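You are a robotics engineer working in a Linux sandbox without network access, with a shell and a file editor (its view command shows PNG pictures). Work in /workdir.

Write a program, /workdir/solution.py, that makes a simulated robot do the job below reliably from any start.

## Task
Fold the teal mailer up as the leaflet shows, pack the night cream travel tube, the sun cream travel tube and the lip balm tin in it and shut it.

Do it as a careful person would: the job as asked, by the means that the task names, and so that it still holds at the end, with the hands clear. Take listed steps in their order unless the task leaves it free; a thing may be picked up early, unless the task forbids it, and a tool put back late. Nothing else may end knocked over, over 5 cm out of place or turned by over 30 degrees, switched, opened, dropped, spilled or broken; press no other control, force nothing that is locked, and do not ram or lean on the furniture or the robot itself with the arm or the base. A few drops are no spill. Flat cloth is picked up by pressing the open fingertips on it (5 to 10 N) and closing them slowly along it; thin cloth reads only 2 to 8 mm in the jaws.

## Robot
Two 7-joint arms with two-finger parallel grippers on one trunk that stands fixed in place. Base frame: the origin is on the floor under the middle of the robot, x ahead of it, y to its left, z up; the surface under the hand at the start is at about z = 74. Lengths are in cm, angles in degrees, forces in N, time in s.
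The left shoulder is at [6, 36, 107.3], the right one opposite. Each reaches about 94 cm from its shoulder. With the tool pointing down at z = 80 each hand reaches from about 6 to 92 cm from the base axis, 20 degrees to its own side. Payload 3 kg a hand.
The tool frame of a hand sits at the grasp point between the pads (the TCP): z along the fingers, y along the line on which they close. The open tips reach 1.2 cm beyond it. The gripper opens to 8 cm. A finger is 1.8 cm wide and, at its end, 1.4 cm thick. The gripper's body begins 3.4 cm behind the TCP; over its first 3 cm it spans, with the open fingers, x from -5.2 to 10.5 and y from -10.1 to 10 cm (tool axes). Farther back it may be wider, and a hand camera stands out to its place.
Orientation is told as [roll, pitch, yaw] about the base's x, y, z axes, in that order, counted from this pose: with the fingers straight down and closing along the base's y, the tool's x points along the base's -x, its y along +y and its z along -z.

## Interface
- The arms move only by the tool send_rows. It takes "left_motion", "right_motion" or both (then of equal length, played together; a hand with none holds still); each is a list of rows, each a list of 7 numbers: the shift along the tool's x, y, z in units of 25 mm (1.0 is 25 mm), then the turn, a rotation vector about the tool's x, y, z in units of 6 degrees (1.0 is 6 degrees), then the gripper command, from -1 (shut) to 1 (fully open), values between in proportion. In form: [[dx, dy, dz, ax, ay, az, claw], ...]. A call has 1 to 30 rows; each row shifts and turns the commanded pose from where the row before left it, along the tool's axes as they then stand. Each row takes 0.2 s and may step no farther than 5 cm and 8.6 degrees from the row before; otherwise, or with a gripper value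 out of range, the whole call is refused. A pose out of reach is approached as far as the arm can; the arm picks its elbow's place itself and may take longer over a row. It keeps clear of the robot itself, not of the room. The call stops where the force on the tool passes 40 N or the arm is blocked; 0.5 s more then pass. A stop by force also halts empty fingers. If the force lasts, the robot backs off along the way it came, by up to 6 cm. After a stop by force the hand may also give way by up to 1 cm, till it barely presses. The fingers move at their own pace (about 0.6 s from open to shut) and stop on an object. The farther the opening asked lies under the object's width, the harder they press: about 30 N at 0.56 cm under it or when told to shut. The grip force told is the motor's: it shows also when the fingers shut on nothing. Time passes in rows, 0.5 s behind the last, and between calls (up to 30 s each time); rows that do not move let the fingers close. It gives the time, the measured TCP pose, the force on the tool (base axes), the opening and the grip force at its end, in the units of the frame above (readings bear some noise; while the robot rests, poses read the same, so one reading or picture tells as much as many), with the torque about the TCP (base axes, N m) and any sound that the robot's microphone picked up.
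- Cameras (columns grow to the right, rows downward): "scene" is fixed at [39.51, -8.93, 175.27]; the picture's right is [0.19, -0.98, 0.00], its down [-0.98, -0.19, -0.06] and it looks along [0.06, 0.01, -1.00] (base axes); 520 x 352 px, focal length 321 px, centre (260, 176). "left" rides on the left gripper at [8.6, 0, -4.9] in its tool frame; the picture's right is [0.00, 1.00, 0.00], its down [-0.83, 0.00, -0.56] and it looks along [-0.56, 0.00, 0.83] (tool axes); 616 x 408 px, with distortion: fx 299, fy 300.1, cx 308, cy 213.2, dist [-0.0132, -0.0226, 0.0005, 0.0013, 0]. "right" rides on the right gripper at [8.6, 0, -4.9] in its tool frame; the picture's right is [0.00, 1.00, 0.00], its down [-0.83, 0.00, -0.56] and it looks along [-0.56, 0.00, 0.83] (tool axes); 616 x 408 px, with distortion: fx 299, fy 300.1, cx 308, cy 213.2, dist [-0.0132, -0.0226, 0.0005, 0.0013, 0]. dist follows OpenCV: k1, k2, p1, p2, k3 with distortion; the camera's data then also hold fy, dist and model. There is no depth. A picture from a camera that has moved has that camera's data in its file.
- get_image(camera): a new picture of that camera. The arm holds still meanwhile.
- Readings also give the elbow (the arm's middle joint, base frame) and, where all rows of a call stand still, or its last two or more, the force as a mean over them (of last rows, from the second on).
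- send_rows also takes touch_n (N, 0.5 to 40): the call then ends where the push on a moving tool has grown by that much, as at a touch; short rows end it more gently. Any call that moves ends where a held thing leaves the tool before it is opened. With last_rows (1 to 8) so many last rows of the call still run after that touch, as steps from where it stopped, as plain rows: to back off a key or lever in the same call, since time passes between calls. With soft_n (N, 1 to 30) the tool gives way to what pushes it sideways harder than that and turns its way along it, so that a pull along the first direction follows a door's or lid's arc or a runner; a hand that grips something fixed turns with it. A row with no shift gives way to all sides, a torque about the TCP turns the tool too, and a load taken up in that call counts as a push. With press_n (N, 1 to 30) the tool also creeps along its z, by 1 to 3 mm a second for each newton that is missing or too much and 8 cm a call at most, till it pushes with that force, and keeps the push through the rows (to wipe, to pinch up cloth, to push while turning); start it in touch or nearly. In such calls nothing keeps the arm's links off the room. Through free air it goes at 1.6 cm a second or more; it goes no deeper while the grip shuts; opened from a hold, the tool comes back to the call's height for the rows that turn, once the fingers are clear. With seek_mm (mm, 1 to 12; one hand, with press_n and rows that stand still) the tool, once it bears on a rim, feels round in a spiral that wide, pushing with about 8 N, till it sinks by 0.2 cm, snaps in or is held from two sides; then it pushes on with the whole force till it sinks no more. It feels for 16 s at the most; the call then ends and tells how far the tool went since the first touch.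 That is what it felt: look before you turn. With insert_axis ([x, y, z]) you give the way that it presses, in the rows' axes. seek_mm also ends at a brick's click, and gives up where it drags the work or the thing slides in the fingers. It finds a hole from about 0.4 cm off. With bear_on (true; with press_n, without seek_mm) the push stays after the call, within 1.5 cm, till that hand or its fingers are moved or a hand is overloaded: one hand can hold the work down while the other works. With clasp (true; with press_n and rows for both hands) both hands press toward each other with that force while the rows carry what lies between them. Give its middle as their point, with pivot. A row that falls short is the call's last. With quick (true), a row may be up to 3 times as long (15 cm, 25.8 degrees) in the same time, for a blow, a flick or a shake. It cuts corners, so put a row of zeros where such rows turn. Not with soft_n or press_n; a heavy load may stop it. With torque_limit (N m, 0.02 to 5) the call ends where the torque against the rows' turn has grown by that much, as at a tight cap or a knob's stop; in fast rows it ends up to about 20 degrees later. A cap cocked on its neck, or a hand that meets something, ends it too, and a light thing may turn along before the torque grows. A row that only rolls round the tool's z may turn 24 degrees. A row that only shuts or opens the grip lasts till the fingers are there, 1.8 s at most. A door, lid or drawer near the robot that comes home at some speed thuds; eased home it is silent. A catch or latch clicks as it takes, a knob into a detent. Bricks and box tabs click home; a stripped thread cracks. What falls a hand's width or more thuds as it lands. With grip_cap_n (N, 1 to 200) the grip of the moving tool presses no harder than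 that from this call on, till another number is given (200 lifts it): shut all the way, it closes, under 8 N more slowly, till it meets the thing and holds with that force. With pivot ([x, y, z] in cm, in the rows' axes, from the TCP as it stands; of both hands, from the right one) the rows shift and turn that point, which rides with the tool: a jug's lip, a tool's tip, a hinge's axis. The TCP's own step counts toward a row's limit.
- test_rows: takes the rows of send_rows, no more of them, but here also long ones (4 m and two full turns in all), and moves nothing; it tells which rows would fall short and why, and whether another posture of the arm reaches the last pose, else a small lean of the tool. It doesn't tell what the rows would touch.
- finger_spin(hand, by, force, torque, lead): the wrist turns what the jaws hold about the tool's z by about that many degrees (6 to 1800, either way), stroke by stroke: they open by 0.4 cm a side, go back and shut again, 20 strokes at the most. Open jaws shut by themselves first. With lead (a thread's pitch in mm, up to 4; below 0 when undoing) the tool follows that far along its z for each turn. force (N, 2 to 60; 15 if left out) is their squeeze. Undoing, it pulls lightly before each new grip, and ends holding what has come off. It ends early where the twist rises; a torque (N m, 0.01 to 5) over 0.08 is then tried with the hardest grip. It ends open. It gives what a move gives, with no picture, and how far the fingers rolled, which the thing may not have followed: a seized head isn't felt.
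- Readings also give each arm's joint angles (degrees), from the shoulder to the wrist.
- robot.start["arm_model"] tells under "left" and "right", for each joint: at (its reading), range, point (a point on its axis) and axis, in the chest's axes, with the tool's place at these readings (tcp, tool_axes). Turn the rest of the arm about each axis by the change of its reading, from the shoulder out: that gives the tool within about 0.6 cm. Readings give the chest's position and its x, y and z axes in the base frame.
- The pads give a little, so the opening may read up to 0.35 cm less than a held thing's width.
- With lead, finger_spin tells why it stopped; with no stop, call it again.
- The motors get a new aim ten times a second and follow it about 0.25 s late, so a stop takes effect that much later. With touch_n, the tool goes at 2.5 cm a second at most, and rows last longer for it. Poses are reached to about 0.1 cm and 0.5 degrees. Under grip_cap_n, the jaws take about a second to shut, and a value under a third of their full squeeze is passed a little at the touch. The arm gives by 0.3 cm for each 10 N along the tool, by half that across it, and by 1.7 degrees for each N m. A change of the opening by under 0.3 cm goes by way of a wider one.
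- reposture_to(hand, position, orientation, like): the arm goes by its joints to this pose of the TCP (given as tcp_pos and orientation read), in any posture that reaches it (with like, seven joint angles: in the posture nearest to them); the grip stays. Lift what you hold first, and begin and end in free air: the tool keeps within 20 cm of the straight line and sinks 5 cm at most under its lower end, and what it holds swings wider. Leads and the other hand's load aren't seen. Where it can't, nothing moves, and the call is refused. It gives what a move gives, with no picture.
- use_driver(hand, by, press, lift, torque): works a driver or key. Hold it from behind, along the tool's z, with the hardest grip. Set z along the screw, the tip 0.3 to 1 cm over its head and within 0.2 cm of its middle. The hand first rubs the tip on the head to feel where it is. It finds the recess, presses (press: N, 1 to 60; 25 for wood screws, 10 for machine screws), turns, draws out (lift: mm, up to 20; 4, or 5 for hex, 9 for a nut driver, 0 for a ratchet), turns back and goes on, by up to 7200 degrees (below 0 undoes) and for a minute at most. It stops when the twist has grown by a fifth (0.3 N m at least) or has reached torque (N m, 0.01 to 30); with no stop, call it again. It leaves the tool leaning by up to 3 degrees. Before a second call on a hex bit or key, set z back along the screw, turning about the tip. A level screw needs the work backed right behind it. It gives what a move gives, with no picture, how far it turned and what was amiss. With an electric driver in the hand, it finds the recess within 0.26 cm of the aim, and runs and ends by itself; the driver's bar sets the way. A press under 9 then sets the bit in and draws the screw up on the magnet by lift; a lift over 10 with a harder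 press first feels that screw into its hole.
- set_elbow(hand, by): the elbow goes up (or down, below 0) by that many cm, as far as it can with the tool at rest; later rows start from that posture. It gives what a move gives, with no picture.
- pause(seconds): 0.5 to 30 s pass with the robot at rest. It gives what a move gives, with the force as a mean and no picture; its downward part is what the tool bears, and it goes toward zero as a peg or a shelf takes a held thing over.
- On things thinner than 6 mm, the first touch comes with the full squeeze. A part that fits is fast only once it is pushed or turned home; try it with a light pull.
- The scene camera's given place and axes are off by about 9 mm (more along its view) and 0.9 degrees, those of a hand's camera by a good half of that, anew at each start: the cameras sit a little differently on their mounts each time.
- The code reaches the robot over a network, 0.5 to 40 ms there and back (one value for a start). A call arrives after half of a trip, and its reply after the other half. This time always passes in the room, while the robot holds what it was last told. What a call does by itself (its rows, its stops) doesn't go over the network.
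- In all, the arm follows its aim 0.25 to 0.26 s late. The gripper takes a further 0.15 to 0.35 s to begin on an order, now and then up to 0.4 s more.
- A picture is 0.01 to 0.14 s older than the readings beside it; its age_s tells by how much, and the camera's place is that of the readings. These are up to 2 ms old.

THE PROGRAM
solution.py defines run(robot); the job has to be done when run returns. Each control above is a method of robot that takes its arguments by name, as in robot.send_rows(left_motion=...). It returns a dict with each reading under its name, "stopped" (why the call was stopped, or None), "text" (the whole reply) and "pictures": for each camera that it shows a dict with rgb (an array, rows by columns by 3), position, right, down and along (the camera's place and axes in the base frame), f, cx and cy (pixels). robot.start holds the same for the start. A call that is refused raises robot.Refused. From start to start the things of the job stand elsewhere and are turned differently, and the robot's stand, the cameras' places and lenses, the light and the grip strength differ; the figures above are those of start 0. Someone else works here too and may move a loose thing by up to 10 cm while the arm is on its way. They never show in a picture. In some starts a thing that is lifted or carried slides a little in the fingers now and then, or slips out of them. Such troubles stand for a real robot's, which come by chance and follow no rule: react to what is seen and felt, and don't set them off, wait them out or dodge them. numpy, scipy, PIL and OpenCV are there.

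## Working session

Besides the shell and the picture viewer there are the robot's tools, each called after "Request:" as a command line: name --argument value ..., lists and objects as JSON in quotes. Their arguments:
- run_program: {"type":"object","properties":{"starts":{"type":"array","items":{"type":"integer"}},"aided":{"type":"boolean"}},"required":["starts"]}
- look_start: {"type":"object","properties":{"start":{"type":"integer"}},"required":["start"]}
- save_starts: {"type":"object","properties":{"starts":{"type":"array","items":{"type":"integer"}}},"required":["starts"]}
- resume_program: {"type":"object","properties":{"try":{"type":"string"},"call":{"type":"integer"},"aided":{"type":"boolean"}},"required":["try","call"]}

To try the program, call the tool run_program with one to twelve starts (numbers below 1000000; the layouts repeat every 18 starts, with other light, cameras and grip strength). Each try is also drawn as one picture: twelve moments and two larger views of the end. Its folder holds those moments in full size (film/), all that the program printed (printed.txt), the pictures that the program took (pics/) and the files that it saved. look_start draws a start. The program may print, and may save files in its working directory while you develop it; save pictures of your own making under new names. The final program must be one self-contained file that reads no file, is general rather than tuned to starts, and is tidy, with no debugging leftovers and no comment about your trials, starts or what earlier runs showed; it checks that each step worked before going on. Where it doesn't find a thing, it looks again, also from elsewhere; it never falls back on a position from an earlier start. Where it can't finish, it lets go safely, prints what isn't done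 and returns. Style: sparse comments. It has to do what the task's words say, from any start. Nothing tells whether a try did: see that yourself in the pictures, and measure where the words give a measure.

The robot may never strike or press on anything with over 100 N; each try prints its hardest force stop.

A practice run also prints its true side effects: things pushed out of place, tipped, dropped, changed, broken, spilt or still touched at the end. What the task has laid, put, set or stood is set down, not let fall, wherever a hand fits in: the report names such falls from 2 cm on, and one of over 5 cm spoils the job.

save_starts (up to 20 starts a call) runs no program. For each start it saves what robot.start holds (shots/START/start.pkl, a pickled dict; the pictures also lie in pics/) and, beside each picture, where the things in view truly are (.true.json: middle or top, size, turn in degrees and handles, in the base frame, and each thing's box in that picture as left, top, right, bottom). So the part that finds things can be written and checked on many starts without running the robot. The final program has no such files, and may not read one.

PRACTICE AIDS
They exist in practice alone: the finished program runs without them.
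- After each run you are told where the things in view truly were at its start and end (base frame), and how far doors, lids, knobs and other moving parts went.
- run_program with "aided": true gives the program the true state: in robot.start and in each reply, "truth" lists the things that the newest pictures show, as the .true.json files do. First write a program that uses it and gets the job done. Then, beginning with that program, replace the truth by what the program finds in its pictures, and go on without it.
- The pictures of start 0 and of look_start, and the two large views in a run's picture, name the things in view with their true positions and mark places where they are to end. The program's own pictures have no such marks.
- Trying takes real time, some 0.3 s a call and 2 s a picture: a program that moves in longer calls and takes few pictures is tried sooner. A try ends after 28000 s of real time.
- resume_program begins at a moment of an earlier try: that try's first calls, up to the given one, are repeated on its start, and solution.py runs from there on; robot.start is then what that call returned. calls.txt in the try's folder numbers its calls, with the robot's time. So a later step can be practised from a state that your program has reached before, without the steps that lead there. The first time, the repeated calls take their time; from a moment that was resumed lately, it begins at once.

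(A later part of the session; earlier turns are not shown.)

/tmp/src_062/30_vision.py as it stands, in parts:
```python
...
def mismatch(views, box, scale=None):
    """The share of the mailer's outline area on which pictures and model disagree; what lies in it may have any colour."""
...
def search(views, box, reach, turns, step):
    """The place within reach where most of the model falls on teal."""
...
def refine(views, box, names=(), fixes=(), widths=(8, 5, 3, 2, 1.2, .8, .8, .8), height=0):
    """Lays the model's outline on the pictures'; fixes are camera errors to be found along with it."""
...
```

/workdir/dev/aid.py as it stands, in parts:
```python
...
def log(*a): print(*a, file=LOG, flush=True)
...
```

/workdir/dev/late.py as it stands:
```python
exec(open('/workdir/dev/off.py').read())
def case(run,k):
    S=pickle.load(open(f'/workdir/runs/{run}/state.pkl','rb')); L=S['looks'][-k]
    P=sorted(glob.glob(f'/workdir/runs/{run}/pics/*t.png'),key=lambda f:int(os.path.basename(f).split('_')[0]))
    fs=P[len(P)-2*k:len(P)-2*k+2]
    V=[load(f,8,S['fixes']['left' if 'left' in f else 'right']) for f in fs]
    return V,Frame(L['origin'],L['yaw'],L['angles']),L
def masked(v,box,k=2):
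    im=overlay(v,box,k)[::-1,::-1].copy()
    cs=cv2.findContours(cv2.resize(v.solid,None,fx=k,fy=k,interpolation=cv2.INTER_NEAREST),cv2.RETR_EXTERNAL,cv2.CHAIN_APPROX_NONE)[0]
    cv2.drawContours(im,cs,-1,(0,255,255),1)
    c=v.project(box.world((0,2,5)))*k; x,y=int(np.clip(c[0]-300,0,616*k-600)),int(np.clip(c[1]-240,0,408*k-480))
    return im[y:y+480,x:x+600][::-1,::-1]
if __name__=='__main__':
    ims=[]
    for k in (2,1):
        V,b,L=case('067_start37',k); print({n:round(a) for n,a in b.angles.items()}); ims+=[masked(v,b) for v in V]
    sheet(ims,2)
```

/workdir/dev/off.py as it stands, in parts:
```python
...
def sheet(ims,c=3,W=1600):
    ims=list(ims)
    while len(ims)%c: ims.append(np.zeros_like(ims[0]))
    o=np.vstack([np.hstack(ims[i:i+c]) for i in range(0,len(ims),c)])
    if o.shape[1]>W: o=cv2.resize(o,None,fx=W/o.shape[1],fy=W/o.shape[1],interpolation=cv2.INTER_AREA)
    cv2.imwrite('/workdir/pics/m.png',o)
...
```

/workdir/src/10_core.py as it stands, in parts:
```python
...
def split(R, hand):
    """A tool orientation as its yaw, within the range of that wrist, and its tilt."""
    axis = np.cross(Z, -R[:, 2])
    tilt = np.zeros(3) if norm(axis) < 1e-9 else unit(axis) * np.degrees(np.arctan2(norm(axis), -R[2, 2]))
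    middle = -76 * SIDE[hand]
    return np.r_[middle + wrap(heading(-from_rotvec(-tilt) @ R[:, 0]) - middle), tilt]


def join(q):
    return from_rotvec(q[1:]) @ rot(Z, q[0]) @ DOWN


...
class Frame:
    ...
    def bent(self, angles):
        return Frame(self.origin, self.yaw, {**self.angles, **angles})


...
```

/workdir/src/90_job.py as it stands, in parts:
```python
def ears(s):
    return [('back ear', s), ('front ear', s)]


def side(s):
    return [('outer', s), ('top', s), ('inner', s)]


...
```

```bash
cd /workdir && dev/L 068 '*' 'look' 200 | awk '/^##/{print; next} /lt=|rt=/' | head -90; cat dev/aid.py dev/common.py | head -120
```

```text
## 068_start38 369 729.4 s get_image
[201] look [54.2 -0.1] -89.3 fit0.97 mis0.005 err[0.1 0.2] -0.3 F=87/nan B=83/nan rbe=89/nan rfe=89/89 ro=90/89 rt=89/88 ri=89/92 lbe=75/84 lfe=75/92
[229] look [54.3 0.2] -89.2 fit0.86 mis0.009 err[0.2 0.2] -0.2 F=91/nan B=84/nan lbe=89/nan lfe=89/90 lo=91/90 lt=89/87 li=89/92 rbe=89/nan rfe=89/90
## 068_start40 406 811.1 s get_image
[226] look [53.9 -0.] -90.1 fit0.90 mis0.009 err[0.2 0.2] -0.1 F=88/nan B=87/nan rbe=89/nan rfe=89/89 ro=90/90 rt=89/90 ri=89/90 lbe=75/79 lfe=75/86
[254] look [54.2 0.3] -90.0 fit0.86 mis0.013 err[0.2 0.2] -0.0 F=91/nan B=86/nan lbe=89/nan lfe=89/90 lo=92/90 lt=89/89 li=89/91 rbe=89/nan rfe=89/90
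## 068_start41 453 877.4 s get_image
[302] look [54.5 0.] -90.8 fit0.91 mis0.009 err[0. 0.1] 0.2 F=93/nan B=90/nan rbe=89/90 rfe=88/90 ro=90/90 rt=89/88 ri=89/91 lbe=75/nan lfe=74/91
[330] look [54.6 0.3] -90.6 fit0.82 mis0.013 err[0.1 0.2] 0.4 F=91/nan B=90/nan lbe=89/nan lfe=89/90 lo=93/90 lt=89/88 li=89/91 rbe=89/nan rfe=85/90
## 068_start43 429 872.5 s get_image
[259] look [53.8 0.1] -89.2 fit0.93 mis0.006 err[0. 0.2] -0.2 F=91/nan B=87/nan rbe=89/90 rfe=89/90 ro=91/90 rt=89/89 ri=89/90 lbe=75/nan lfe=74/86
[287] look [54. 0.5] -89.1 fit0.86 mis0.010 err[0.1 0.2] -0.1 F=91/nan B=86/nan lbe=89/nan lfe=89/90 lo=92/90 lt=89/89 li=89/90 rbe=89/nan rfe=89/90
## 068_start49 409 813.1 s get_image
[237] look [54.2 2.5] -91.3 fit0.93 mis0.006 err[0. -0.] 0.7 F=69/nan B=64/nan rbe=76/nan rfe=76/90 ro=37/nan rt=8/1 ri=9/1 lbe=76/84 lfe=76/93
[275] look [54. 2.6] -91.3 fit0.84 mis0.010 err[0. 0.1] 0.7 F=89/nan B=83/nan rbe=89/nan rfe=89/90 ro=90/89 rt=89/88 ri=89/91 lbe=79/78 lfe=76/93
[285] look [54. -0.] -89.8 fit0.86 mis0.011 err[0.1 0.1] 0.2 F=91/nan B=83/nan rbe=90/nan rfe=89/90 ro=91/90 rt=89/88 ri=89/91 lbe=80/78 lfe=75/93
[315] look [54. 0.3] -90.1 fit0.75 mis0.014 err[0.1 0.1] -0.1 F=91/nan B=83/nan lbe=80/nan lfe=90/90 lo=93/90 lt=45/88 li=62/92 rbe=105/nan rfe=88/90
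[362] look [53.9 0.3] -90.1 fit0.74 mis0.017 err[0.1 0.1] -0.1 F=91/nan B=83/nan lbe=81/nan lfe=90/90 lo=92/90 lt=45/87 li=62/92 rbe=106/nan rfe=88/90
[409] look [54. 0.4] -90.1 fit0.74 mis0.017 err[0. 0.1] -0.1 F=91/nan B=83/nan lbe=81/nan lfe=90/90 lo=92/90 lt=45/88 li=62/92 rbe=106/nan rfe=88/90
## 068_start50 396 793.2 s get_image
[245] look [54.2 0.3] -90.1 fit0.90 mis0.009 err[0.1 0.2] -0.1 F=92/nan B=86/nan rbe=89/90 rfe=89/90 ro=90/90 rt=89/88 ri=89/91 lbe=75/nan lfe=74/92
[273] look [54.4 0.7] -90.1 fit0.81 mis0.010 err[0.1 0.2] -0.1 F=91/nan B=86/nan lbe=89/nan lfe=89/90 lo=91/90 lt=89/89 li=89/90 rbe=89/nan rfe=89/90
## 068_start51 392 763.0 s get_image
[225] look [54.5 -0.5] -89.6 fit0.94 mis0.006 err[0. -0.1] 0.4 F=91/nan B=88/nan rbe=89/nan rfe=89/90 ro=91/90 rt=89/90 ri=89/90 lbe=76/84 lfe=74/91
[253] look [54.6 -0.4] -89.3 fit0.92 mis0.006 err[0.1 -0.1] -0.3 F=90/nan B=88/nan lbe=89/nan lfe=89/90 lo=90/90 lt=89/89 li=89/90 rbe=89/nan rfe=89/90
## 068_start52 374 764.5 s get_image
[223] look [53.7 -0.3] -88.9 fit0.93 mis0.006 err[-0. -0.] 0.1 F=92/nan B=86/nan rbe=89/nan rfe=89/90 ro=90/90 rt=89/89 ri=89/90 lbe=91/80 lfe=91/92
[251] look [53.9 -0.2] -89.3 fit0.85 mis0.009 err[0. 0.] -0.3 F=91/nan B=86/nan lbe=89/nan lfe=89/90 lo=93/90 lt=89/89 li=89/90 rbe=89/nan rfe=89/90
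## 068_start53 404 791.1 s get_image
[249] look [54.1 -0.2] -89.5 fit0.98 mis0.005 err[0.1 -0.] 0.5 F=88/nan B=86/nan rbe=89/nan rfe=88/90 ro=90/90 rt=89/89 ri=89/90 lbe=75/79 lfe=74/84
[279] look [54.6 0.1] -89.6 fit0.87 mis0.007 err[0.1 0.1] 0.4 F=90/nan B=86/nan lbe=89/nan lfe=89/90 lo=92/90 lt=89/89 li=89/91 rbe=88/nan rfe=88/90
## 068_start54 354 722.4 s get_image
[202] look [53.6 0.4] -89.7 fit0.88 mis0.009 err[-0.1 0.3] 0.3 F=93/nan B=89/nan rbe=89/90 rfe=87/90 ro=90/90 rt=89/89 ri=89/91 lbe=75/nan lfe=74/92
[230] look [53.7 0.8] -89.1 fit0.86 mis0.010 err[0.1 0.3] -0.1 F=91/nan B=88/nan lbe=89/nan lfe=89/90 lo=92/90 lt=89/89 li=89/90 rbe=89/nan rfe=87/90
## 068_start60 408 823.7 s get_image
[256] look [54.3 0.3] -89.9 fit0.93 mis0.007 err[0.1 -0.] 0.1 F=88/nan B=84/nan rbe=89/nan rfe=89/89 ro=92/89 rt=89/88 ri=89/91 lbe=75/79 lfe=74/89
[284] look [54.8 0.2] -90.6 fit0.80 mis0.010 err[0. -0.] 0.4 F=91/nan B=85/nan lbe=89/nan lfe=89/90 lo=90/90 lt=89/89 li=89/90 rbe=89/nan rfe=88/90
## 068_start62 451 858.2 s get_image
[239] look [53.3 0.3] -89.9 fit0.97 mis0.005 err[-0. 0.1] 0.1 F=89/nan B=85/nan rbe=89/90 rfe=89/90 ro=89/90 rt=89/89 ri=89/90 lbe=75/nan lfe=75/89
[267] look [53.3 0.6] -89.9 fit0.88 mis0.009 err[0.1 0.2] 0.1 F=90/nan B=85/nan lbe=89/nan lfe=89/90 lo=91/90 lt=89/89 li=89/90 rbe=89/nan rfe=89/90
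# ---- development aids
np.set_printoptions(precision=2, suppress=True, linewidth=200)
N0 = 0; Hands.n = 0
LOG = open('log.txt', 'w')
def log(*a): print(*a, file=LOG, flush=True)
SHORT = {'front wall':'F','back wall':'B','lid':'L','tuck flap':'T','left front ear':'lfe','right front ear':'rfe','left back ear':'lbe','right back ear':'rbe',
 'left outer wall':'lo','left wall top':'lt','left inner wall':'li','right outer wall':'ro','right wall top':'rt','right inner wall':'ri','left lid wing':'lw','right lid wing':'rw'}
def things(H):
    t = H.read.get('truth') or []
    if isinstance(t, dict): t = t.get('things', t)
    return {x['name']: x for x in t}
def true_box(H):
    m = things(H)['teal mailer']; return Frame([*m['centre'][:2], 74.0], m['yaw'])
def st(H, tag='', M=None, show=('left', 'right'), pt=TIP):
    t = things(H); out = f"[{getattr(H,'n',N0)}] {tag}"
    M = M or Frame([0, 0, 74], 0)
    for h in show:
        out += f" {h[0]}:{np.round(M.local(H.point(h, pt)),1)} f{np.round(H.force(h)@M.R,1)} w{H.width(h):.2f}"
    if 'teal mailer' in t: m = t['teal mailer']; out += f" M{m['centre']},{m['yaw']:.1f},{m['tilt']:.0f}"
    out += ' ' + ' '.join(f"{v}={t['teal mailer '+k]['now']:.0f}" for k, v in SHORT.items() if 'teal mailer '+k in t and abs(t['teal mailer '+k]['now']) > 1.5)
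    log(out)
ARM={'left': {'at': [6.18, -19.6, 7.76, 139.62, 3.01, 59.86, 12.01], 'point': [[6.0, 36.0, 0.0], [6.0, 36.0, 0.0], [-4.54, 37.14, 29.77], [3.0, 35.21, 32.51], [39.43, 27.03, 20.35], [39.43, 27.03, 20.35], [48.04, 25.2, 9.65]], 'axis': [[0.0, 0.0, -1.0], [0.1077, 0.9942, 0.0], [0.3336, -0.0361, -0.942], [0.2331, 0.9714, 0.0453], [-0.8459, 0.1796, 0.5023], [0.2076, 0.9782, -0.0001], [0.0002, 0.0, 1.0]]}, 'right': {'at': [7.69, -3.58, 4.97, 124.08, 0.36, 59.49, 12.44], 'point': [[6.0, -36.0, 0.0], [6.0, -36.0, 0.0], [4.04, -36.26, 31.54], [12.08, -34.46, 32.05], [48.46, -26.36, 19.66], [48.46, -26.36, 19.66], [57.05, -24.46, 8.96]], 'axis': [[0.0, 0.0, 1.0], [-0.1338, 0.991, 0.0], [-0.0619, -0.0084, 0.9981], [-0.219, 0.9757, -0.0054], [0.8412, 0.186, -0.5078], [-0.2159, 0.9764, 0.0], [-0.0001, 0.0, -1.0]]}}
def spheres(H,h):
    m=ARM[h]; q=np.array(H.read[h+'_joint angles'])-m['at']; R=np.eye(3); t=np.zeros(3); P=[];A=[]
    for a,p,d in zip(np.array(m['axis']),np.array(m['point']),q):
        P.append(R@p+t+[0,0,107.3]); A.append(R@a); T=rot(a,d); R,t=R@T,t+R@(p-T@p)
    w=P[5]; inn=-SIDE[h]*A[5]; back=unit(P[3]-w); p,Rt=H.pose(h); up=-Rt[:,2]; f=p+10*up
    S=[('l5',w+7.2*inn,5.8),('l6',w-1*inn,5.2),('l6',f+10.7*up+1*up,4.8),('l6',f+14.5*up,4.5),('l7',f+4*up,4.6),('elb',P[3],7.5)]
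    S+=[('fin',w+9*inn+k*back,3) for k in(6,10,14)]+[('fore',w+k*back+(3 if k<20 else 0)*inn,5.5) for k in(18,24,30)]
    S+=[('body',p+Rt@[0,y,z],2.6) for y in(-7.8,-4,0,4,7.8) for z in(-5.8,-8)]+[('blk',p+Rt@[-3.6,0,-6.5],2),('cam',p+Rt@[8.7,0,-5.6],2.3),('cam',p+Rt@[5,0,-9],1.5)]
    S+=[('fing',p+Rt@[0,s*(H.width(h)/2+.7),z],.9) for s in(1,-1) for z in(.4,-1,-2.5)]
    return S
def gap(H):
    return min((norm(a[1]-b[1])-a[2]-b[2],a[0],b[0]) for a in spheres(H,'left') for b in spheres(H,'right'))
_call = Hands.call
def call(self, name, **args):
    r = _call(self, name, **args); self.n = getattr(self, 'n', N0) + 1
    ex = [l[:300] for l in r['text'].split('\n') if name != 'get_image' and not l.startswith(('left_', 'right_', 'time_s', 'chest', 'taken', 'stops so')) and 'joints allow' not in l and l.strip()]
    g=gap(self)
    if g[0]<.45 and name!='get_image': ex.append('ARMS gap %.1f %s %s'%g)
    if any('reach' in e or 'ARMS' in e for e in ex): ex.append('q '+' '.join(str(np.round(self.read[h+'_joint angles']).astype(int).tolist()).replace(' ','') for h in SIDE))
    if ex: log(f'  ({self.n})', ' | '.join(ex))
    return r
Hands.call = call
def sw(H,tag,box,h):
    t=things(H); g=lambda k:t.get(f'teal mailer {h} '+k,{}).get('now',np.nan); o,p,i=g('outer wall'),g('wall top'),g('inner wall')
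    x=9.33+5.49*cos(o)+.68*cos(o+p)+5.5*cos(o+p+i)
    log(f"[{H.n}] seat:{tag} tip{box.local(H.point(h)).round(2)} f{(H.force(h)@box.R).round(1)} w{H.width(h):.2f} g{H.read[h+'_gripper_force']:.1f} o{o} t{p} i{i} x={x:.2f}")
TN={'lip balm tin':'lip balm tin','sun cream tube':'sun cream travel tube','night cream tube':'night cream travel tube'}
def tname(n):
    if isinstance(n,str): return {'front':'front wall','back':'back wall','lid':'lid','tuck':'tuck flap'}[n]
    return ('right ' if n[1]>0 else 'left ')+{'outer':'outer wall','top':'wall top','inner':'inner wall','wing':'lid wing'}.get(n[0],n[0])
def report(J,tag):
    b=J.box; t=things(J.H); out=f"[{J.H.n}] {tag} {b.origin[:2].round(1)} {b.yaw:.1f} fit{b.fit:.2f} mis{getattr(b,'misfit',0):.3f}"
    if 'teal mailer' in t:
        m=t['teal mailer']; out+=f" err{(b.origin-m['centre'])[:2].round(1)} {wrap(b.yaw-m['yaw']):.1f}"+(f" TILT{m['tilt']}" if m['tilt']>1 else '')
    for n in J.creases: out+=f" {SHORT[tname(n)]}={b.angle(n):.0f}/{t.get('teal mailer '+tname(n),{}).get('now',np.nan):.0f}"
    log(out)
    import pickle; J.looks=getattr(J,'looks',[])+[dict(n=J.H.n,origin=b.origin,yaw=b.yaw,angles=b.angles,creases=J.creases,truth=t)]
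    pickle.dump(dict(fixes=J.fixes,looks=J.looks,z=J.z,items={n:(i.origin,i.yaw) for n,i in J.items.items()},packed=J.packed,edge=J.table.edge.origin),open('state.pkl','wb'))
def report_item(J,name):
    i=J.items[name]; t=things(J.H).get(TN[name]); out=f"[{J.H.n}] {name[:5]} at {i.origin[:2].round(1)} {i.yaw:.0f} like{i.likeness:.2f}"
    if t: out+=f" err{i.local([*t['centre'][:2],0])[:2].round(1)}"+(f" {wrap(i.yaw-t['yaw']+90):.0f}" if 'tube' in name else '')
    log(out)
def held(J,h,name,tag):
    H=J.H
    t=things(H).get(TN[name]); p,R=H.pose(h); out=f"[{H.n}] {name[:5]} {tag} w{H.width(h):.2f} fz{H.force(h)[2]:.1f}"
    if t: out+=f" inhand{(R.T@(t['centre']-p)).round(1)} tilt{t['tilt']:.0f}"+(f" box{J.box.local(t['centre']).round(1)}" if tag in('in','left') else '')
    log(out)

def resumed(robot,run,n,packed=(),look=True):
    import pickle,types
    S=pickle.load(open(f'/workdir/runs/{run}/state.pkl','rb')); J=Job(robot); J.H.n=n
    for h in SIDE: J.fixes[h][:]=S['fixes'][h]
    L=[l for l in S['looks'] if l['n']<=n][-1]; J.z=S['z']; J.box=Frame(L['origin'],L['yaw'],L['angles']); J.box.fit=1; J.creases=L['creases']
    J.items={k:Frame(*v) for k,v in S['items'].items()}; J.packed=set(packed); J.table=types.SimpleNamespace(edge=Frame(S['edge'],0))
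    J.home=Frame((max(54,S['edge'][0]+9),0,J.z),-90); J.survey=lambda:None; J.clear_items=lambda g:None
    if look: J.look()
    return J
def finish(J,f=None):
    try: (f or J.work)(); log('DONE t=%.0f'%J.H.read['time_s'])
    except (GiveUp,Trouble) as e: log('GIVE UP',e)
```

```bash
cd /workdir && cat dev/off.py && cat > /tmp/a.py <<'E'
exec(open('/workdir/dev/late.py').read().split("if __name__")[0])
V,b,L=case('068_start49',1)
print({n:round(a) for n,a in b.angles.items()})
g=b.bent(dict.fromkeys(['front', 'back', *ears(-1), *side(-1),*ears(1)], 89))
names=['front','back',*ears(-1),*side(-1),*ears(1)]
ims=[masked(v,b) for v in V]
for nm in (names,names+['lid'],names+['lid',('wing',1),('wing',-1)]):
  for q in (g,b):
    r=refine(V,q,nm); print(round(r.fit,2),round(mismatch(V,r,1)),{n:round(a) for n,a in r.angles.items()})
r=refine(V,g,names+['lid'])
ims+=[masked(v,r) for v in V]
sheet(ims,2)
E
python3 /tmp/a.py
```

```text
import glob,json,pickle,time,os,sys
for f in sorted(glob.glob('/workdir/src/*.py')): exec(open(f).read())
np.set_printoptions(precision=2, suppress=True, linewidth=200)
def log(*a): print(*a)
def load(f,width=8,fix=None):
    d={k:(np.array(v) if isinstance(v,list) else v) for k,v in json.load(open(f[:-4]+'.json')).items()}; d['rgb']=cv2.imread(f)[:,:,::-1]
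    return View('left' if 'left' in f else 'right',d,width,np.zeros(7) if fix is None else fix)
def overlay(v,box=None,k=1):
    im=np.uint8(v.data['rgb'][:,:,::-1]).copy(); im[v.free==0]//=2
    im=cv2.resize(im,None,fx=k,fy=k,interpolation=cv2.INTER_CUBIC)
    if box is not None:
        for P in spots(box,CORNERS,v.pose()[0]): cv2.polylines(im,[np.int32(np.clip(((v.project(P)+.5)*k-.5),-3000,3000)*16)],True,(0,0,255),1,cv2.LINE_AA,4)
    return im[::-1,::-1]
def sheet(ims,c=3,W=1600):
    ims=list(ims)
    while len(ims)%c: ims.append(np.zeros_like(ims[0]))
    o=np.vstack([np.hstack(ims[i:i+c]) for i in range(0,len(ims),c)])
    if o.shape[1]>W: o=cv2.resize(o,None,fx=W/o.shape[1],fy=W/o.shape[1],interpolation=cv2.INTER_AREA)
    cv2.imwrite('/workdir/pics/m.png',o)
def truth(k):
    T={}
    for f in glob.glob(f'/workdir/shots/{k}/pics/*.true.json'):
        t=json.load(open(f)); t=t.get('things',t) if isinstance(t,dict) else t
        for x in t: T[x['name']]=x
    return T
{'front': 91, 'back': 83, 'lid': 10, ('back ear', -1): 81, ('front ear', -1): 90, ('back ear', 1): 106, ('front ear', 1): 88, ('outer', 1): 91, ('top', 1): 89, ('inner', 1): 89, ('outer', -1): 92, ('top', -1): 45, ('inner', -1): 62}
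0.56 16444 {'front': 91, 'back': 90, 'lid': 10, ('back ear', -1): 89, ('front ear', -1): 89, ('back ear', 1): 89, ('front ear', 1): 89, ('outer', 1): 91, ('top', 1): 89, ('inner', 1): 89, ('outer', -1): 90, ('top', -1): 89, ('inner', -1): 89}
0.73 9961 {'front': 91, 'back': 83, 'lid': 10, ('back ear', -1): 81, ('front ear', -1): 90, ('back ear', 1): 106, ('front ear', 1): 86, ('outer', 1): 91, ('top', 1): 89, ('inner', 1): 89, ('outer', -1): 92, ('top', -1): 44, ('inner', -1): 62}
0.57 16086 {'front': 91, 'back': 84, 'lid': 18, ('back ear', -1): 89, ('front ear', -1): 89, ('back ear', 1): 89, ('front ear', 1): 89, ('outer', 1): 91, ('top', 1): 89, ('inner', 1): 89, ('outer', -1): 91, ('top', -1): 89, ('inner', -1): 89}
0.79 9834 {'front': 91, 'back': 80, 'lid': 14, ('back ear', -1): 82, ('front ear', -1): 90, ('back ear', 1): 106, ('front ear', 1): 86, ('outer', 1): 91, ('top', 1): 89, ('inner', 1): 89, ('outer', -1): 92, ('top', -1): 45, ('inner', -1): 62}
0.59 15177 {'front': 91, 'back': 84, 'lid': 17, ('back ear', -1): 89, ('front ear', -1): 89, ('back ear', 1): 89, ('front ear', 1): 89, ('outer', 1): 91, ('top', 1): 89, ('inner', 1): 89, ('outer', -1): 91, ('top', -1): 89, ('inner', -1): 89, ('wing', 1): -12, ('wing', -1): -10}
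0.82 9780 {'front': 91, 'back': 84, 'lid': 9, ('back ear', -1): 81, ('front ear', -1): 90, ('back ear', 1): 106, ('front ear', 1): 86, ('outer', 1): 91, ('top', 1): 89, ('inner', 1): 89, ('outer', -1): 92, ('top', -1): 44, ('inner', -1): 62, ('wing', 1): -4, ('wing', -1): -5}
```

View /workdir/pics/m.png

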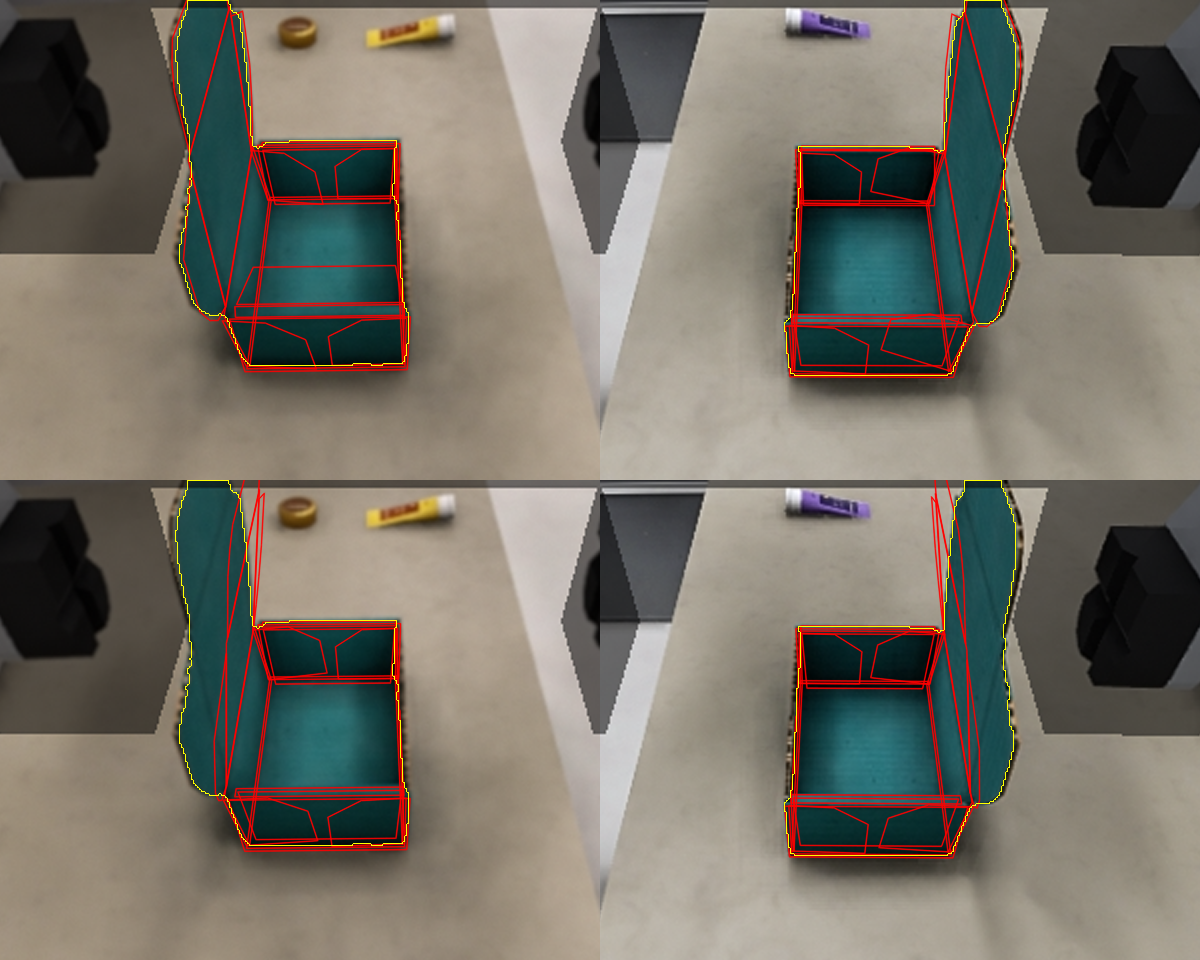

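```bash
cd /workdir && for r in 067 068; do Q=1 dev/L $r '*' 'drawn|braced|raised|let go' 200 | awk '/^##/{printf "\n%s ",$2; next} /drawn/{d0=d; d=$0} /braced/{match(d0,/l:\[[^]]*\] f\[[^]]*\]/); printf "\n   %s", substr(d0,RSTART,RLENGTH); match(d0,/B=[0-9]+/); printf " %s |", substr(d0,RSTART,RLENGTH); match($0,/l:\[[^]]*\] f\[[^]]*\]/); printf " %s", substr($0,RSTART,RLENGTH); match($0,/B=[0-9]+/); printf " %s |", substr($0,RSTART,RLENGTH); b=1; next} b&&/let go/{match($0,/F=[0-9]+ B=[0-9]+/); printf " %s |", substr($0,RSTART,RLENGTH); b=0} /raised/{match($0,/r:\[[^]]*\] f\[[^]]*\]/); printf " %s", substr($0,RSTART,RLENGTH)}'; done | tr -d '\n' | sed 's/06[78]_start/\n/g'
```

```text
20 
26    l:[-8.1 3.2 5.2] f[-0.8 3.5 4.4] B=92 | l:[-8.1 3.3 5.1] f[-4.5 -3. 15.6] B=91 | F=92 B=90 | r:[10.6 -1.4 10.] f[0.5 1.3 -0.2]
32    l:[-8.2 3.3 5.2] f[-0.1 4.7 6.1] B=92 | l:[-8.1 3.3 5.1] f[-2.4 1. 16.6] B=91 | F=92 B=88 | r:[10.7 -1.8 10.2] f[0.8 0.3 0.4]
35    l:[-8.1 3.2 5.2] f[-1.2 5.1 5.2] B=92 | l:[-8. 3.3 5.1] f[-4.8 -5.2 15.8] B=90 | F=92 B=89 | r:[10.7 -1.2 10.] f[1.5 -0.5 0.4]
36    l:[-8.2 3.3 5.2] f[-1.1 4.5 5.5] B=92 | l:[-8.1 3.3 5.2] f[-3.9 -0.6 16.1] B=92 | F=91 B=91 | r:[10.8 -1.5 10.2] f[0.3 0.2 1.6]
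37    l:[-8.1 3.2 5.2] f[-2. 2.5 3.8] B=92 | l:[-8. 3.3 5.1] f[-3.8 -1. 16.9] B=91 | F=91 B=91 | r:[10.6 -1.3 10.] f[0.9 0.9 0.5]
39    l:[-8.1 3.2 5.2] f[-0.9 3.3 4.4] B=92 | l:[-8.1 3.3 5.2] f[-3.9 -0.9 15.7] B=90 | F=91 B=90 | r:[10.7 -1.5 10.1] f[0.6 -0.6 0.7]
42    l:[-8.1 3.3 5.2] f[-1.1 4.4 5.8] B=92 | l:[-8.1 3.3 5.1] f[-4. 1.2 15.5] B=91 | F=91 B=91 | r:[10.7 -1.5 10.1] f[1. 0.7 0.2]
45    l:[-8. 3.3 5.2] f[-0.1 4.3 6.3] B=92 | l:[-8.1 3.4 5.2] f[-0.2 2.5 14.6] B=90 | F=89 B=90 | r:[10.6 -1.4 10.2] f[1. -0.9 -0.1]
46    l:[-8.1 3.2 5.2] f[-0.1 3.8 3.9] B=92 | l:[-8.1 3.3 5.1] f[-2.6 -0.8 17.1] B=91 | F=90 B=91 | r:[10.7 -1.5 10.2] f[1.3 0.6 -0.4]
47    l:[-8.1 3.3 5.2] f[-0.9 3.8 4.5] B=92 | l:[-8.1 3.3 5.1] f[-4.6 -1.4 16.4] B=91 | F=91 B=91 | r:[10.6 -1.4 10.2] f[1.1 0.7 0.]
48    l:[-8.1 3.2 5.2] f[-1.3 3.2 3.6] B=92 | l:[-7.9 3.3 5.2] f[-1.6 -1.5 16.2] B=90 | F=91 B=90 | r:[10.5 -1.4 10.2] f[0.4 0.1 -0.4]
38    l:[-8.1 3.3 5.2] f[-0.4 4.4 5.9] B=92 | l:[-8.1 3.4 5.2] f[-3.1 0.1 16.7] B=89 | F=91 B=89 | r:[10.7 -1.6 10.2] f[1.2 0.4 0.]
40    l:[-8.2 3.3 5.2] f[-0.5 3.3 4.9] B=92 | l:[-8.2 3.4 5.1] f[-5.8 -0.4 14.3] B=92 | F=90 B=92 | r:[10.4 -1.6 10.3] f[0.9 1.2 -0.3]
41    l:[-8.2 3.3 5.2] f[-1. 3.3 5.7] B=92 | l:[-8.1 3.4 5.1] f[-1.5 0.7 16.1] B=92 | F=90 B=92 | r:[10.6 -1.5 10.1] f[0.6 -0.2 0.]
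43    l:[-8.1 3.3 5.2] f[-1.8 4. 6.3] B=90 | l:[-8. 3.3 5.1] f[-1.9 -0.8 17.1] B=89 | F=90 B=89 | r:[10.8 -1.4 10.] f[0.4 0.3 -0.3]
49    l:[-8.1 3.3 5.2] f[-2. 4.3 6.9] B=92 | l:[-8. 3.3 5.1] f[-3.6 0.6 16.5] B=91 | F=90 B=90 | r:[11.8 -1.4 10.5] f[23.9 -3.7 6.6]   l:[-8.1 3.3 5.2] f[0.3 3.6 5.3] B=91 | l:[-8.1 3.4 5.2] f[-2.6 -0.1 15.5] B=89 | F=90 B=88 | r:[10.6 -1.5 10.] f[0.3 -1.1 0.4]
50    l:[-8.2 3.3 5.2] f[-1. 3.9 5.2] B=92 | l:[-8. 3.3 5.2] f[-2.7 1. 16.1] B=89 | F=91 B=89 | r:[10.4 -1.2 10.2] f[0.7 -0.3 -0.2]
51    l:[-8. 3.3 5.2] f[-1. 4.4 5.7] B=88 | l:[-8. 3.3 5.2] f[-3.3 -2. 18.] B=87 | F=90 B=88 | r:[10.7 -1.5 10.4] f[0.4 -0.3 0.]
52    l:[-8.1 3.3 5.1] f[-0.6 5.1 5.7] B=92 | l:[-8. 3.3 5.1] f[-2.2 -0.6 15.6] B=88 | F=90 B=88 | r:[10.6 -1.4 10.] f[0.4 0.6 0.8]
53    l:[-8.1 3.3 5.2] f[-0.1 3.3 4.] B=91 | l:[-8.1 3.4 5.1] f[-4.4 -2.2 18.7] B=90 | F=91 B=90 | r:[10.5 -1.5 10.2] f[-0.7 0.7 -0.1]
54    l:[-8.1 3.1 5.2] f[-2.2 3.4 5.1] B=92 | l:[-8. 3.3 5.1] f[-2.9 -3.6 15.6] B=90 | F=92 B=90 | r:[10.6 -1.5 10.1] f[0.8 0.4 0.5]
60    l:[-8.1 3.4 5.2] f[0.6 3.5 5.2] B=87 | l:[-8.1 3.4 5.2] f[-4. 0.7 15.2] B=87 | F=90 B=87 | r:[10.4 -1.6 10.5] f[1. 0. -0.3]
62    l:[-8.1 3.2 5.2] f[-1.2 3. 5.2] B=92 | l:[-8.1 3.2 5.2] f[-4.4 -0.6 12.9] B=91 | F=91 B=90 | r:[10.5 -1.3 10.2] f[1.2 0.6 0.]
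```

```bash
cd /workdir && cat > /tmp/a.py <<'E'
import re,glob,numpy as np
for d in sorted(glob.glob('/workdir/runs/06[678]_start*')):
    L=open(d+'/log.txt').read().replace('np.float64','').split('\n'); out=[]
    for i,l in enumerate(L):
        m=re.match(r"\s+push to \[\s*(\S+)\s+(\S+).*\] (\S+) (\{.*)",l)
        if m:
            P=eval(m[4]); nx=next((x for x in L[i+1:] if ' look ' in x),None)
            if not nx: continue
            k=re.search(r"look \[\s*(\S+)\s+(\S+?)\s*\] (\S+)",nx)
            e=np.hypot(float(m[1])-float(k[1]),float(m[2])-float(k[2])); a=(float(k[3])-float(m[3])+180)%360-180
            (x1,y1,a1,_),(x2,y2,a2,_)=P['left'],P['right']
            line=np.degrees(np.arctan2(y1-y2,x1-x2)); w=lambda z:abs((z+180)%360-180)
            out.append(f"({x1},{y1}|{x2},{y2}) lock{max(w(a1-line),w(a2-line-180)):.0f} e{e:.1f},{a:.0f}")
    pr=next((x for x in L if 'pressed' in x),'')
    print(d[-11:],'; '.join(out), re.findall(r' [A-Za-z]+=-?\d+',pr))
E
python3 /tmp/a.py
```

```text
066_start20 (-18.3,5.17|12.75,17.8) lock109 e0.0,0 [' x=8']
066_start22 (-14.2,-8.4|4.5,27) lock62 e0.3,-1; (-14.2,-8.4|12.75,17.8) lock44 e0.3,0 [' x=8']
066_start23 (18.3,5.17|-18.3,-5.17) lock71 e1.1,-0; (10.9,20.5|-7,-11.1) lock30 e0.8,1; (-7.7,24.4|14.2,8.4) lock36 e0.7,-1; (-18.3,5.17|18.3,5.17) lock87 e0.0,-0; (-14.2,-8.4|10.9,20.5) lock49 e0.3,0 [' x=8']
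066_start25 (7,-11.1|-18.3,5.17) lock57 e0.3,0; (7,-11.1|-4.5,27) lock17 e0.9,1; (-14.2,-8.4|20.8,0) lock13 e0.4,-0 [' x=7']
066_start26 (7,-11.1|-4.5,27) lock17 e1.8,1; (-14.2,8.4|7.7,24.4) lock36 e1.4,0; (-18.3,-5.17|18.3,-5.17) lock87 e0.0,0 [' x=8']
066_start31 (4.5,27|-7,-11.1) lock17 e2.2,1; (-12.75,17.8|14.2,-8.4) lock44 e1.1,8; (-7,-11.1|18.3,5.17) lock57 e0.3,-1 [' x=8']
066_start32 (4.5,27|-18.3,-5.17) lock35 e3.7,32; (-7.7,24.4|14.2,-8.4) lock56 e2.7,31; (-7.7,24.4|14.2,-8.4) lock56 e1.2,19; (-12.75,17.8|14.2,-8.4) lock44 e0.9,-0; (-18.3,-5.17|18.3,-5.17) lock87 e0.2,0 [' x=8']
066_start33 (-7.7,24.4|14.2,-8.4) lock56 e0.2,0; (-18.3,5.17|14.2,-8.4) lock64 e0.1,0 [' x=8']
066_start34 (18.3,-5.17|-4.5,27) lock35 e0.3,1; (-14.2,-8.4|12.75,17.8) lock44 e0.2,0; (-20.8,0|10.9,20.5) lock36 e0.2,1 [' x=8']
066_start35 (20.8,0|-18.3,-5.17) lock79 e17.1,41; (14.2,8.4|-18.3,-5.17) lock64 e0.8,2; (-7.7,24.4|14.2,-8.4) lock56 e4.7,45; (-7.7,24.4|14.2,-8.4) lock56 e0.8,12; (-12.75,17.8|18.3,5.17) lock109 e1.7,3; (-7,-11.1|14.2,8.4) lock47 e0.1,0 [' x=8']
067_start20 (-18.3,5.17|12.75,17.8) lock109 e0.0,-0 []
067_start26 (7,-11.1|-4.5,27) lock17 e0.7,-12; (-14.2,-8.4|12.75,17.8) lock44 e0.4,1; (-20.8,0|10.9,20.5) lock36 e0.1,0 []
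067_start32 (4.5,27|-18.3,-5.17) lock35 e1.8,8; (-7.7,24.4|14.2,-8.4) lock56 e5.4,54; (-7.7,24.4|14.2,-8.4) lock56 e1.7,20; (-7.7,24.4|20.8,0) lock41 e2.6,19; (-7,-11.1|18.3,5.17) lock57 e0.5,-0 []
067_start35 (20.8,0|-18.3,-5.17) lock79 e7.4,20; (4.5,27|-18.3,-5.17) lock35 e2.6,1; (-7.7,24.4|14.2,-8.4) lock56 e0.6,-0; (-10.9,20.5|18.3,5.17) lock115 e0.2,-1 []
067_start36 (-14.2,-8.4|10.9,20.5) lock49 e0.5,-3 []
067_start37 (-18.3,5.17|18.3,5.17) lock87 e6.1,22; (-10.9,20.5|18.3,5.17) lock115 e0.3,0 []
067_start39 (-7.7,24.4|14.2,-8.4) lock56 e0.1,-0; (-10.9,20.5|14.2,-8.4) lock49 e0.4,2 []
067_start42 (-14.2,-8.4|7.7,24.4) lock56 e0.2,1; (-20.8,0|12.75,17.8) lock28 e0.6,0; (-18.3,-5.17|18.3,-5.17) lock87 e0.1,0 []
067_start45 (-20.8,0|18.3,5.17) lock79 e0.3,-0 []
067_start46 (-7.7,24.4|14.2,-8.4) lock56 e1.5,19; (-10.9,20.5|14.2,-8.4) lock49 e0.2,1 []
067_start47 (-4.5,27|-18.3,-5.17) lock23 e1.2,-0; (-7.7,24.4|14.2,-8.4) lock56 e0.8,4; (-14.2,-8.4|18.3,5.17) lock64 e0.1,0 []
067_start48 (-10.9,20.5|14.2,-8.4) lock49 e0.6,2 []
068_start38 (-18.3,5.17|12.75,17.8) lock109 e0.3,0 []
068_start40 (-14.2,-8.4|4.5,27) lock62 e0.2,-1; (-18.3,5.17|18.3,-5.17) lock71 e0.2,0 []
068_start41 (18.3,5.17|-18.3,-5.17) lock71 e0.8,0; (10.9,20.5|-7,-11.1) lock30 e0.7,1; (-7.7,24.4|14.2,-8.4) lock56 e0.0,-0; (-14.2,8.4|20.8,0) lock13 e0.4,-1 []
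068_start43 (7,-11.1|-18.3,5.17) lock57 e4.6,-45; (18.3,-5.17|-10.9,20.5) lock46 e1.0,2; (-14.2,-8.4|7.7,24.4) lock56 e0.1,0; (-14.2,-8.4|10.9,20.5) lock49 e0.2,0 []
068_start49 (4.5,27|-7,-11.1) lock17 e3.4,35; (-7.7,24.4|14.2,-8.4) lock56 e0.9,-0; (-12.75,17.8|14.2,-8.4) lock44 e0.1,0 [' L=6']
068_start50 (4.5,27|-18.3,-5.17) lock35 e2.4,19; (-7.7,24.4|14.2,-8.4) lock56 e0.5,-0; (-18.3,-5.17|14.2,-8.4) lock93 e1.6,4; (-14.2,-8.4|18.3,5.17) lock64 e0.2,0 []
068_start51 (-7.7,24.4|14.2,-8.4) lock56 e2.3,19; (-7.7,24.4|14.2,8.4) lock36 e0.8,1 []
068_start52 (18.3,-5.17|-4.5,27) lock35 e0.6,0; (-14.2,-8.4|12.75,17.8) lock44 e3.4,-29; (-14.2,-8.4|10.9,20.5) lock49 e0.4,-2 []
068_start53 (20.8,0|-18.3,-5.17) lock79 e0.2,0; (-7.7,24.4|14.2,-8.4) lock56 e0.3,-0; (-12.75,17.8|14.2,-8.4) lock44 e0.6,-0 []
068_start54 (-14.2,-8.4|10.9,20.5) lock49 e0.5,-3 []
068_start60 (-14.2,-8.4|7.7,24.4) lock56 e1.0,-12; (-14.2,-8.4|12.75,17.8) lock44 e1.6,-17; (-14.2,8.4|18.3,-5.17) lock64 e0.7,-2; (-10.9,20.5|18.3,5.17) lock115 e0.0,-0 []
068_start62 (7,-11.1|-4.5,27) lock17 e0.6,0; (-14.2,8.4|12.75,17.8) lock19 e1.3,1; (-18.3,-5.17|18.3,-5.17) lock87 e0.0,0 []
```

```bash
cd /workdir && Q=1 dev/L 068 38 '' 200 | sed -n '/== the lid/,$p'; Q=1 dev/L 068 '*' 'look.* T=' 200 | grep -v '##'; Q=1 dev/L 068 '*' 'gripped|parked|seat [0-9]|trouble| in w' 160 | grep -B3 '!! trouble' | head -60
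```

```text
== the lid t=642
[331] tuck held r:[5.4 5.7 18.9] f[0.1 1.4 4.8] w0.25 M[54.7, 0.5, 74.2],-89.0,0 F=90 B=90 T=2 rt=88 lw=96 rw=95
[332] tuck carried r:[5.5 -4.4 13.4] f[-0.1 -1.1 2.3] w0.27 M[55.3, 0.4, 74.1],-88.0,0 F=90 B=90 L=49 T=28 rt=88 lw=96 rw=95
[334] lid met l:[-0.9 3.3 7.7] f[-1.5 6.5 5.6] w8.02 r:[5.5 -4.7 13.3] f[0.2 -4.6 1.7] w0.27 M[55.3, 0.4, 74.1],-88.0,0 F=90 B=91 L=49 T=26 li=92 lw=96 rw=95
[340] at tuck l:[-0.8 2.9 7.2] f[1.3 0.1 0.8] w7.97 r:[-1.3 -7.8 14.] f[-0.2 0.2 0.6] w0.02 M[53.5, 0.3, 74.1],-85.0,0 B=91 L=45 T=38 lt=87 lw=95 rw=95
[341] tuck pushed l:[-0.8 3.1 7.2] f[0.9 5.3 -0.5] w8.00 r:[-1.3 -4.6 8.4] f[1.3 -3. 3.4] w0.02 M[55.3, 0.1, 74.1],-88.0,0 F=90 B=91 L=55 T=115 lt=87 lw=95 rw=95
[342] down l:[-0.8 3. 7.1] f[0. 4.9 2.1] w8.00 r:[-1.3 -4.7 7.9] f[1. -3.4 0.8] w0.02 M[55.3, 0.1, 74.1],-88.0,0 F=90 B=91 L=58 T=117 lt=87 lw=95 rw=95
[343] down l:[-0.8 2.8 6.9] f[0.7 3.4 2.1] w7.99 r:[-1.3 -5.1 7.2] f[0.8 -3.4 0.8] w0.02 M[55.3, 0.1, 74.1],-88.0,0 F=90 B=91 L=62 T=112 lt=87 lw=95 rw=95
[344] down l:[-0.8 2.6 6.7] f[1.1 3.9 1.5] w7.99 r:[-1.4 -5.5 6.7] f[-0.6 -3.4 0.3] w0.02 M[55.2, 0.1, 74.1],-88.0,0 F=90 B=91 L=66 T=108 lt=87 lw=95 rw=95
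[345] down l:[-0.9 2.4 6.4] f[1.2 3.2 3.4] w7.94 r:[-1.4 -5.8 6.2] f[-0.4 -3.1 0.5] w0.02 M[55.2, 0.1, 74.1],-88.0,0 F=90 B=91 L=70 T=103 lt=87 lw=95 rw=95
[347] shut l:[-0.8 1.9 5.2] f[-0.1 0.4 2.] w7.98 r:[-1.3 -10.6 9.1] f[-0. -1.3 0.3] w0.02 M[54.8, 0.1, 74.1],-88.0,0 F=89 B=91 L=90 T=90 lt=87 lw=95 rw=95
[352] look [54.9 0.4] -87.7 fit0.91 mis0.009 err[0.1 0.3] 0.3 L=97/nan T=76/nan
== the lid t=697
[354] lid met l:[-0.7 3. 7.3] f[0.1 -0.4 0.6] w7.98 r:[25.5 -3.9 28.8] f[-0.6 -0.2 -0.8] w7.95 M[54.8, 0.1, 74.1],-88.0,0 F=89 B=91 L=90 T=90 li=92 lw=95 rw=95
[357] at tuck l:[-0.7 2.9 7.2] f[-0.2 -0.4 0.] w7.98 r:[-1.4 -7.8 14.] f[-0. -0.3 0.] w0.00 M[54.8, 0.1, 74.1],-88.0,0 F=89 B=91 L=90 T=90 li=92 lw=95 rw=95
[358] tuck pushed l:[-0.7 2.9 7.1] f[-0.6 -0.3 -0.1] w7.98 r:[-1.4 -4.5 8.4] f[-0.9 -1. 0.7] w0.00 M[54.8, 0.1, 74.1],-88.0,0 F=89 B=91 L=90 T=90 lt=87 lw=95 rw=95
[359] down l:[-0.8 2.8 6.9] f[-0.6 0.3 0.] w7.98 r:[-1.3 -4.7 7.7] f[0.3 -0. 1.3] w0.00 M[54.8, 0.1, 74.1],-88.0,0 F=89 B=91 L=90 T=90 lt=87 lw=95 rw=95
[360] down l:[-0.8 2.7 6.7] f[-0.5 0.8 -1.1] w7.98 r:[-1.3 -5. 7.2] f[0.4 -0.8 -0.1] w0.00 M[54.8, 0.1, 74.1],-88.0,0 F=89 B=91 L=90 T=90 lt=87 lw=95 rw=95
[361] down l:[-0.8 2.4 6.5] f[0.8 -0.2 0.3] w7.98 r:[-1.3 -5.4 6.7] f[-0.1 0.9 0.5] w0.00 M[54.8, 0.1, 74.1],-88.0,0 F=89 B=91 L=90 T=90 lt=87 lw=95 rw=95
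[362] down l:[-0.8 2.2 6.3] f[-0.1 -0.9 -1.4] w7.98 r:[-1.4 -5.8 6.2] f[-0. -0.5 0.1] w0.00 M[54.8, 0.1, 74.1],-88.0,0 F=89 B=91 L=90 T=90 lt=87 lw=95 rw=95
[364] shut l:[-0.8 1.9 5.1] f[-0. -0.1 0.3] w7.99 r:[-1.3 -10.7 9.1] f[-0.7 -0.1 0.3] w0.00 M[54.8, 0.1, 74.1],-88.0,0 F=89 B=91 L=90 T=90 lt=87 lw=95 rw=95
[369] look [54.8 0.3] -87.6 fit0.92 mis0.009 err[0. 0.2] 0.4 L=91/nan T=90/nan
DONE t=729
[352] look [54.9 0.4] -87.7 fit0.91 mis0.009 err[0.1 0.3] 0.3 L=97/nan T=76/nan
[369] look [54.8 0.3] -87.6 fit0.92 mis0.009 err[0. 0.2] 0.4 L=91/nan T=90/nan
[406] look [54.2 0.1] -88.3 fit0.88 mis0.015 err[0.1 0.1] -0.3 L=96/nan T=90/nan
[453] look [54.8 -0.1] -89.9 fit0.90 mis0.014 err[-0. 0.1] 0.1 L=90/nan T=83/nan
[429] look [54.3 0.9] -88.9 fit0.92 mis0.012 err[-0.1 0.2] 0.1 L=91/nan T=83/nan
[396] look [55.3 0.6] -87.4 fit0.90 mis0.012 err[0. 0.2] -0.4 L=92/nan T=90/nan
[392] look [54.2 -0.5] -88.4 fit0.93 mis0.009 err[-0.1 -0.1] 0.6 L=92/nan T=90/nan
[374] look [54. -0.2] -87.9 fit0.89 mis0.013 err[-0.1 0.] 0.1 L=97/91 T=90/nan
[404] look [55.2 0.1] -89.0 fit0.95 mis0.007 err[0.1 0.] -0.0 L=91/nan T=90/nan
[354] look [53.7 1.3] -88.2 fit0.90 mis0.013 err[-0.1 0.2] -0.2 L=95/nan T=80/nan
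[408] look [55.3 0.7] -89.7 fit0.90 mis0.012 err[-0.1 0.1] 0.3 L=90/nan T=85/nan
[451] look [53.5 0.7] -89.2 fit0.90 mis0.010 err[-0.1 0.2] -0.2 L=91/nan T=90/nan
[47] sun c gripped w2.96 fz0.8 inhand[-0. 0. 1.] tilt98
[48] sun c parked w2.96 fz1.3 inhand[0. 0. 1.] tilt97
[262] lip b gripped w0.02 fz0.1 inhand[-5.5 -2.1 0.9] tilt0
!! trouble the lip balm tin is not in the fingers
--
[329] night in w2.96 fz1.2 inhand[-0.1 -0. 1.] tilt95 box[-3.9 0.1 1.5]
## 068_start41 453 877.4 s get_image
[23] night gripped w2.95 fz0.2 inhand[-0. -0.1 1.1] tilt97
!! trouble stopped in row 7 (left hand): the held thing left the tool; the comman
--
[54] sun c gripped w2.90 fz0.4 inhand[-0.1 -0. 1.2] tilt97
[55] sun c parked w2.90 fz0.0 inhand[-0.1 -0. 1.1] tilt97
[66] lip b gripped w0.00 fz-0.1 inhand[7.9 3.2 1.1] tilt0
!! trouble the lip balm tin is not in the fingers
--
[47] lip b gripped w4.24 fz-0.4 inhand[0. 0. 0.9] tilt0
[48] lip b parked w4.24 fz-0.5 inhand[-0. -0. 0.9] tilt0
[295] lip b gripped w0.02 fz0.2 inhand[-2.8 -9.2 0.9] tilt0
!! trouble the lip balm tin is not in the fingers
--
[36] lip b parked w4.28 fz3.5 inhand[0.4 0. 0.8] tilt0
[47] sun c gripped w2.96 fz0.7 inhand[-0. 0.1 0.9] tilt97
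[48] sun c parked w2.96 fz0.1 inhand[-0.1 0. 0.9] tilt98
!! trouble stopped in row 4 (right hand): FORCE 
--
[23] sun c gripped w2.95 fz0.4 inhand[-0. 0. 0.9] tilt97
[24] sun c parked w2.95 fz-0.1 inhand[-0.1 0. 1.] tilt97
[35] night gripped w0.00 fz19.8 inhand[0.4 -0.3 2.2] tilt98
!! trouble the night cream tube is not in the fingers
--
[286] sun c seat 80 80 w2.94 fz-0.4 inhand[-0.1 0. 0.9] tilt95
[288] sun c in w2.94 fz-0.5 inhand[-0.2 -0. 0.8] tilt95 box[3.7 0.2 1.7]
[303] night gripped w0.01 fz16.3 inhand[0.4 0.2 2.1] tilt98
!! trouble the night cream tube is not in the fingers
--
[47] sun c gripped w3.00 fz0.4 inhand[0.2 0. 0.9] tilt97
[48] sun c parked w3.00 fz0.2 inhand[0.2 0. 0.9] tilt97
[275] lip b gripped w4.26 fz1.3 inhand[0.4 -0.1 0.7] tilt0
!! trouble stopped in row 4 (right hand): the held thing left the tool; the comma
--
[332] sun c seat 117 117 w2.97 fz0.0 inhand[-0.2 -0. 1.] tilt95
[334] sun c in w2.97 fz0.4 inhand[-0.3 -0. 1.] tilt95 box[3.9 -0.4 1.4]
[349] night gripped w2.92 fz0.1 inhand[-0.2 0. 1.1] tilt98
!! trouble stopped in row 12 (left hand): the held thing left the tool; the comma
```

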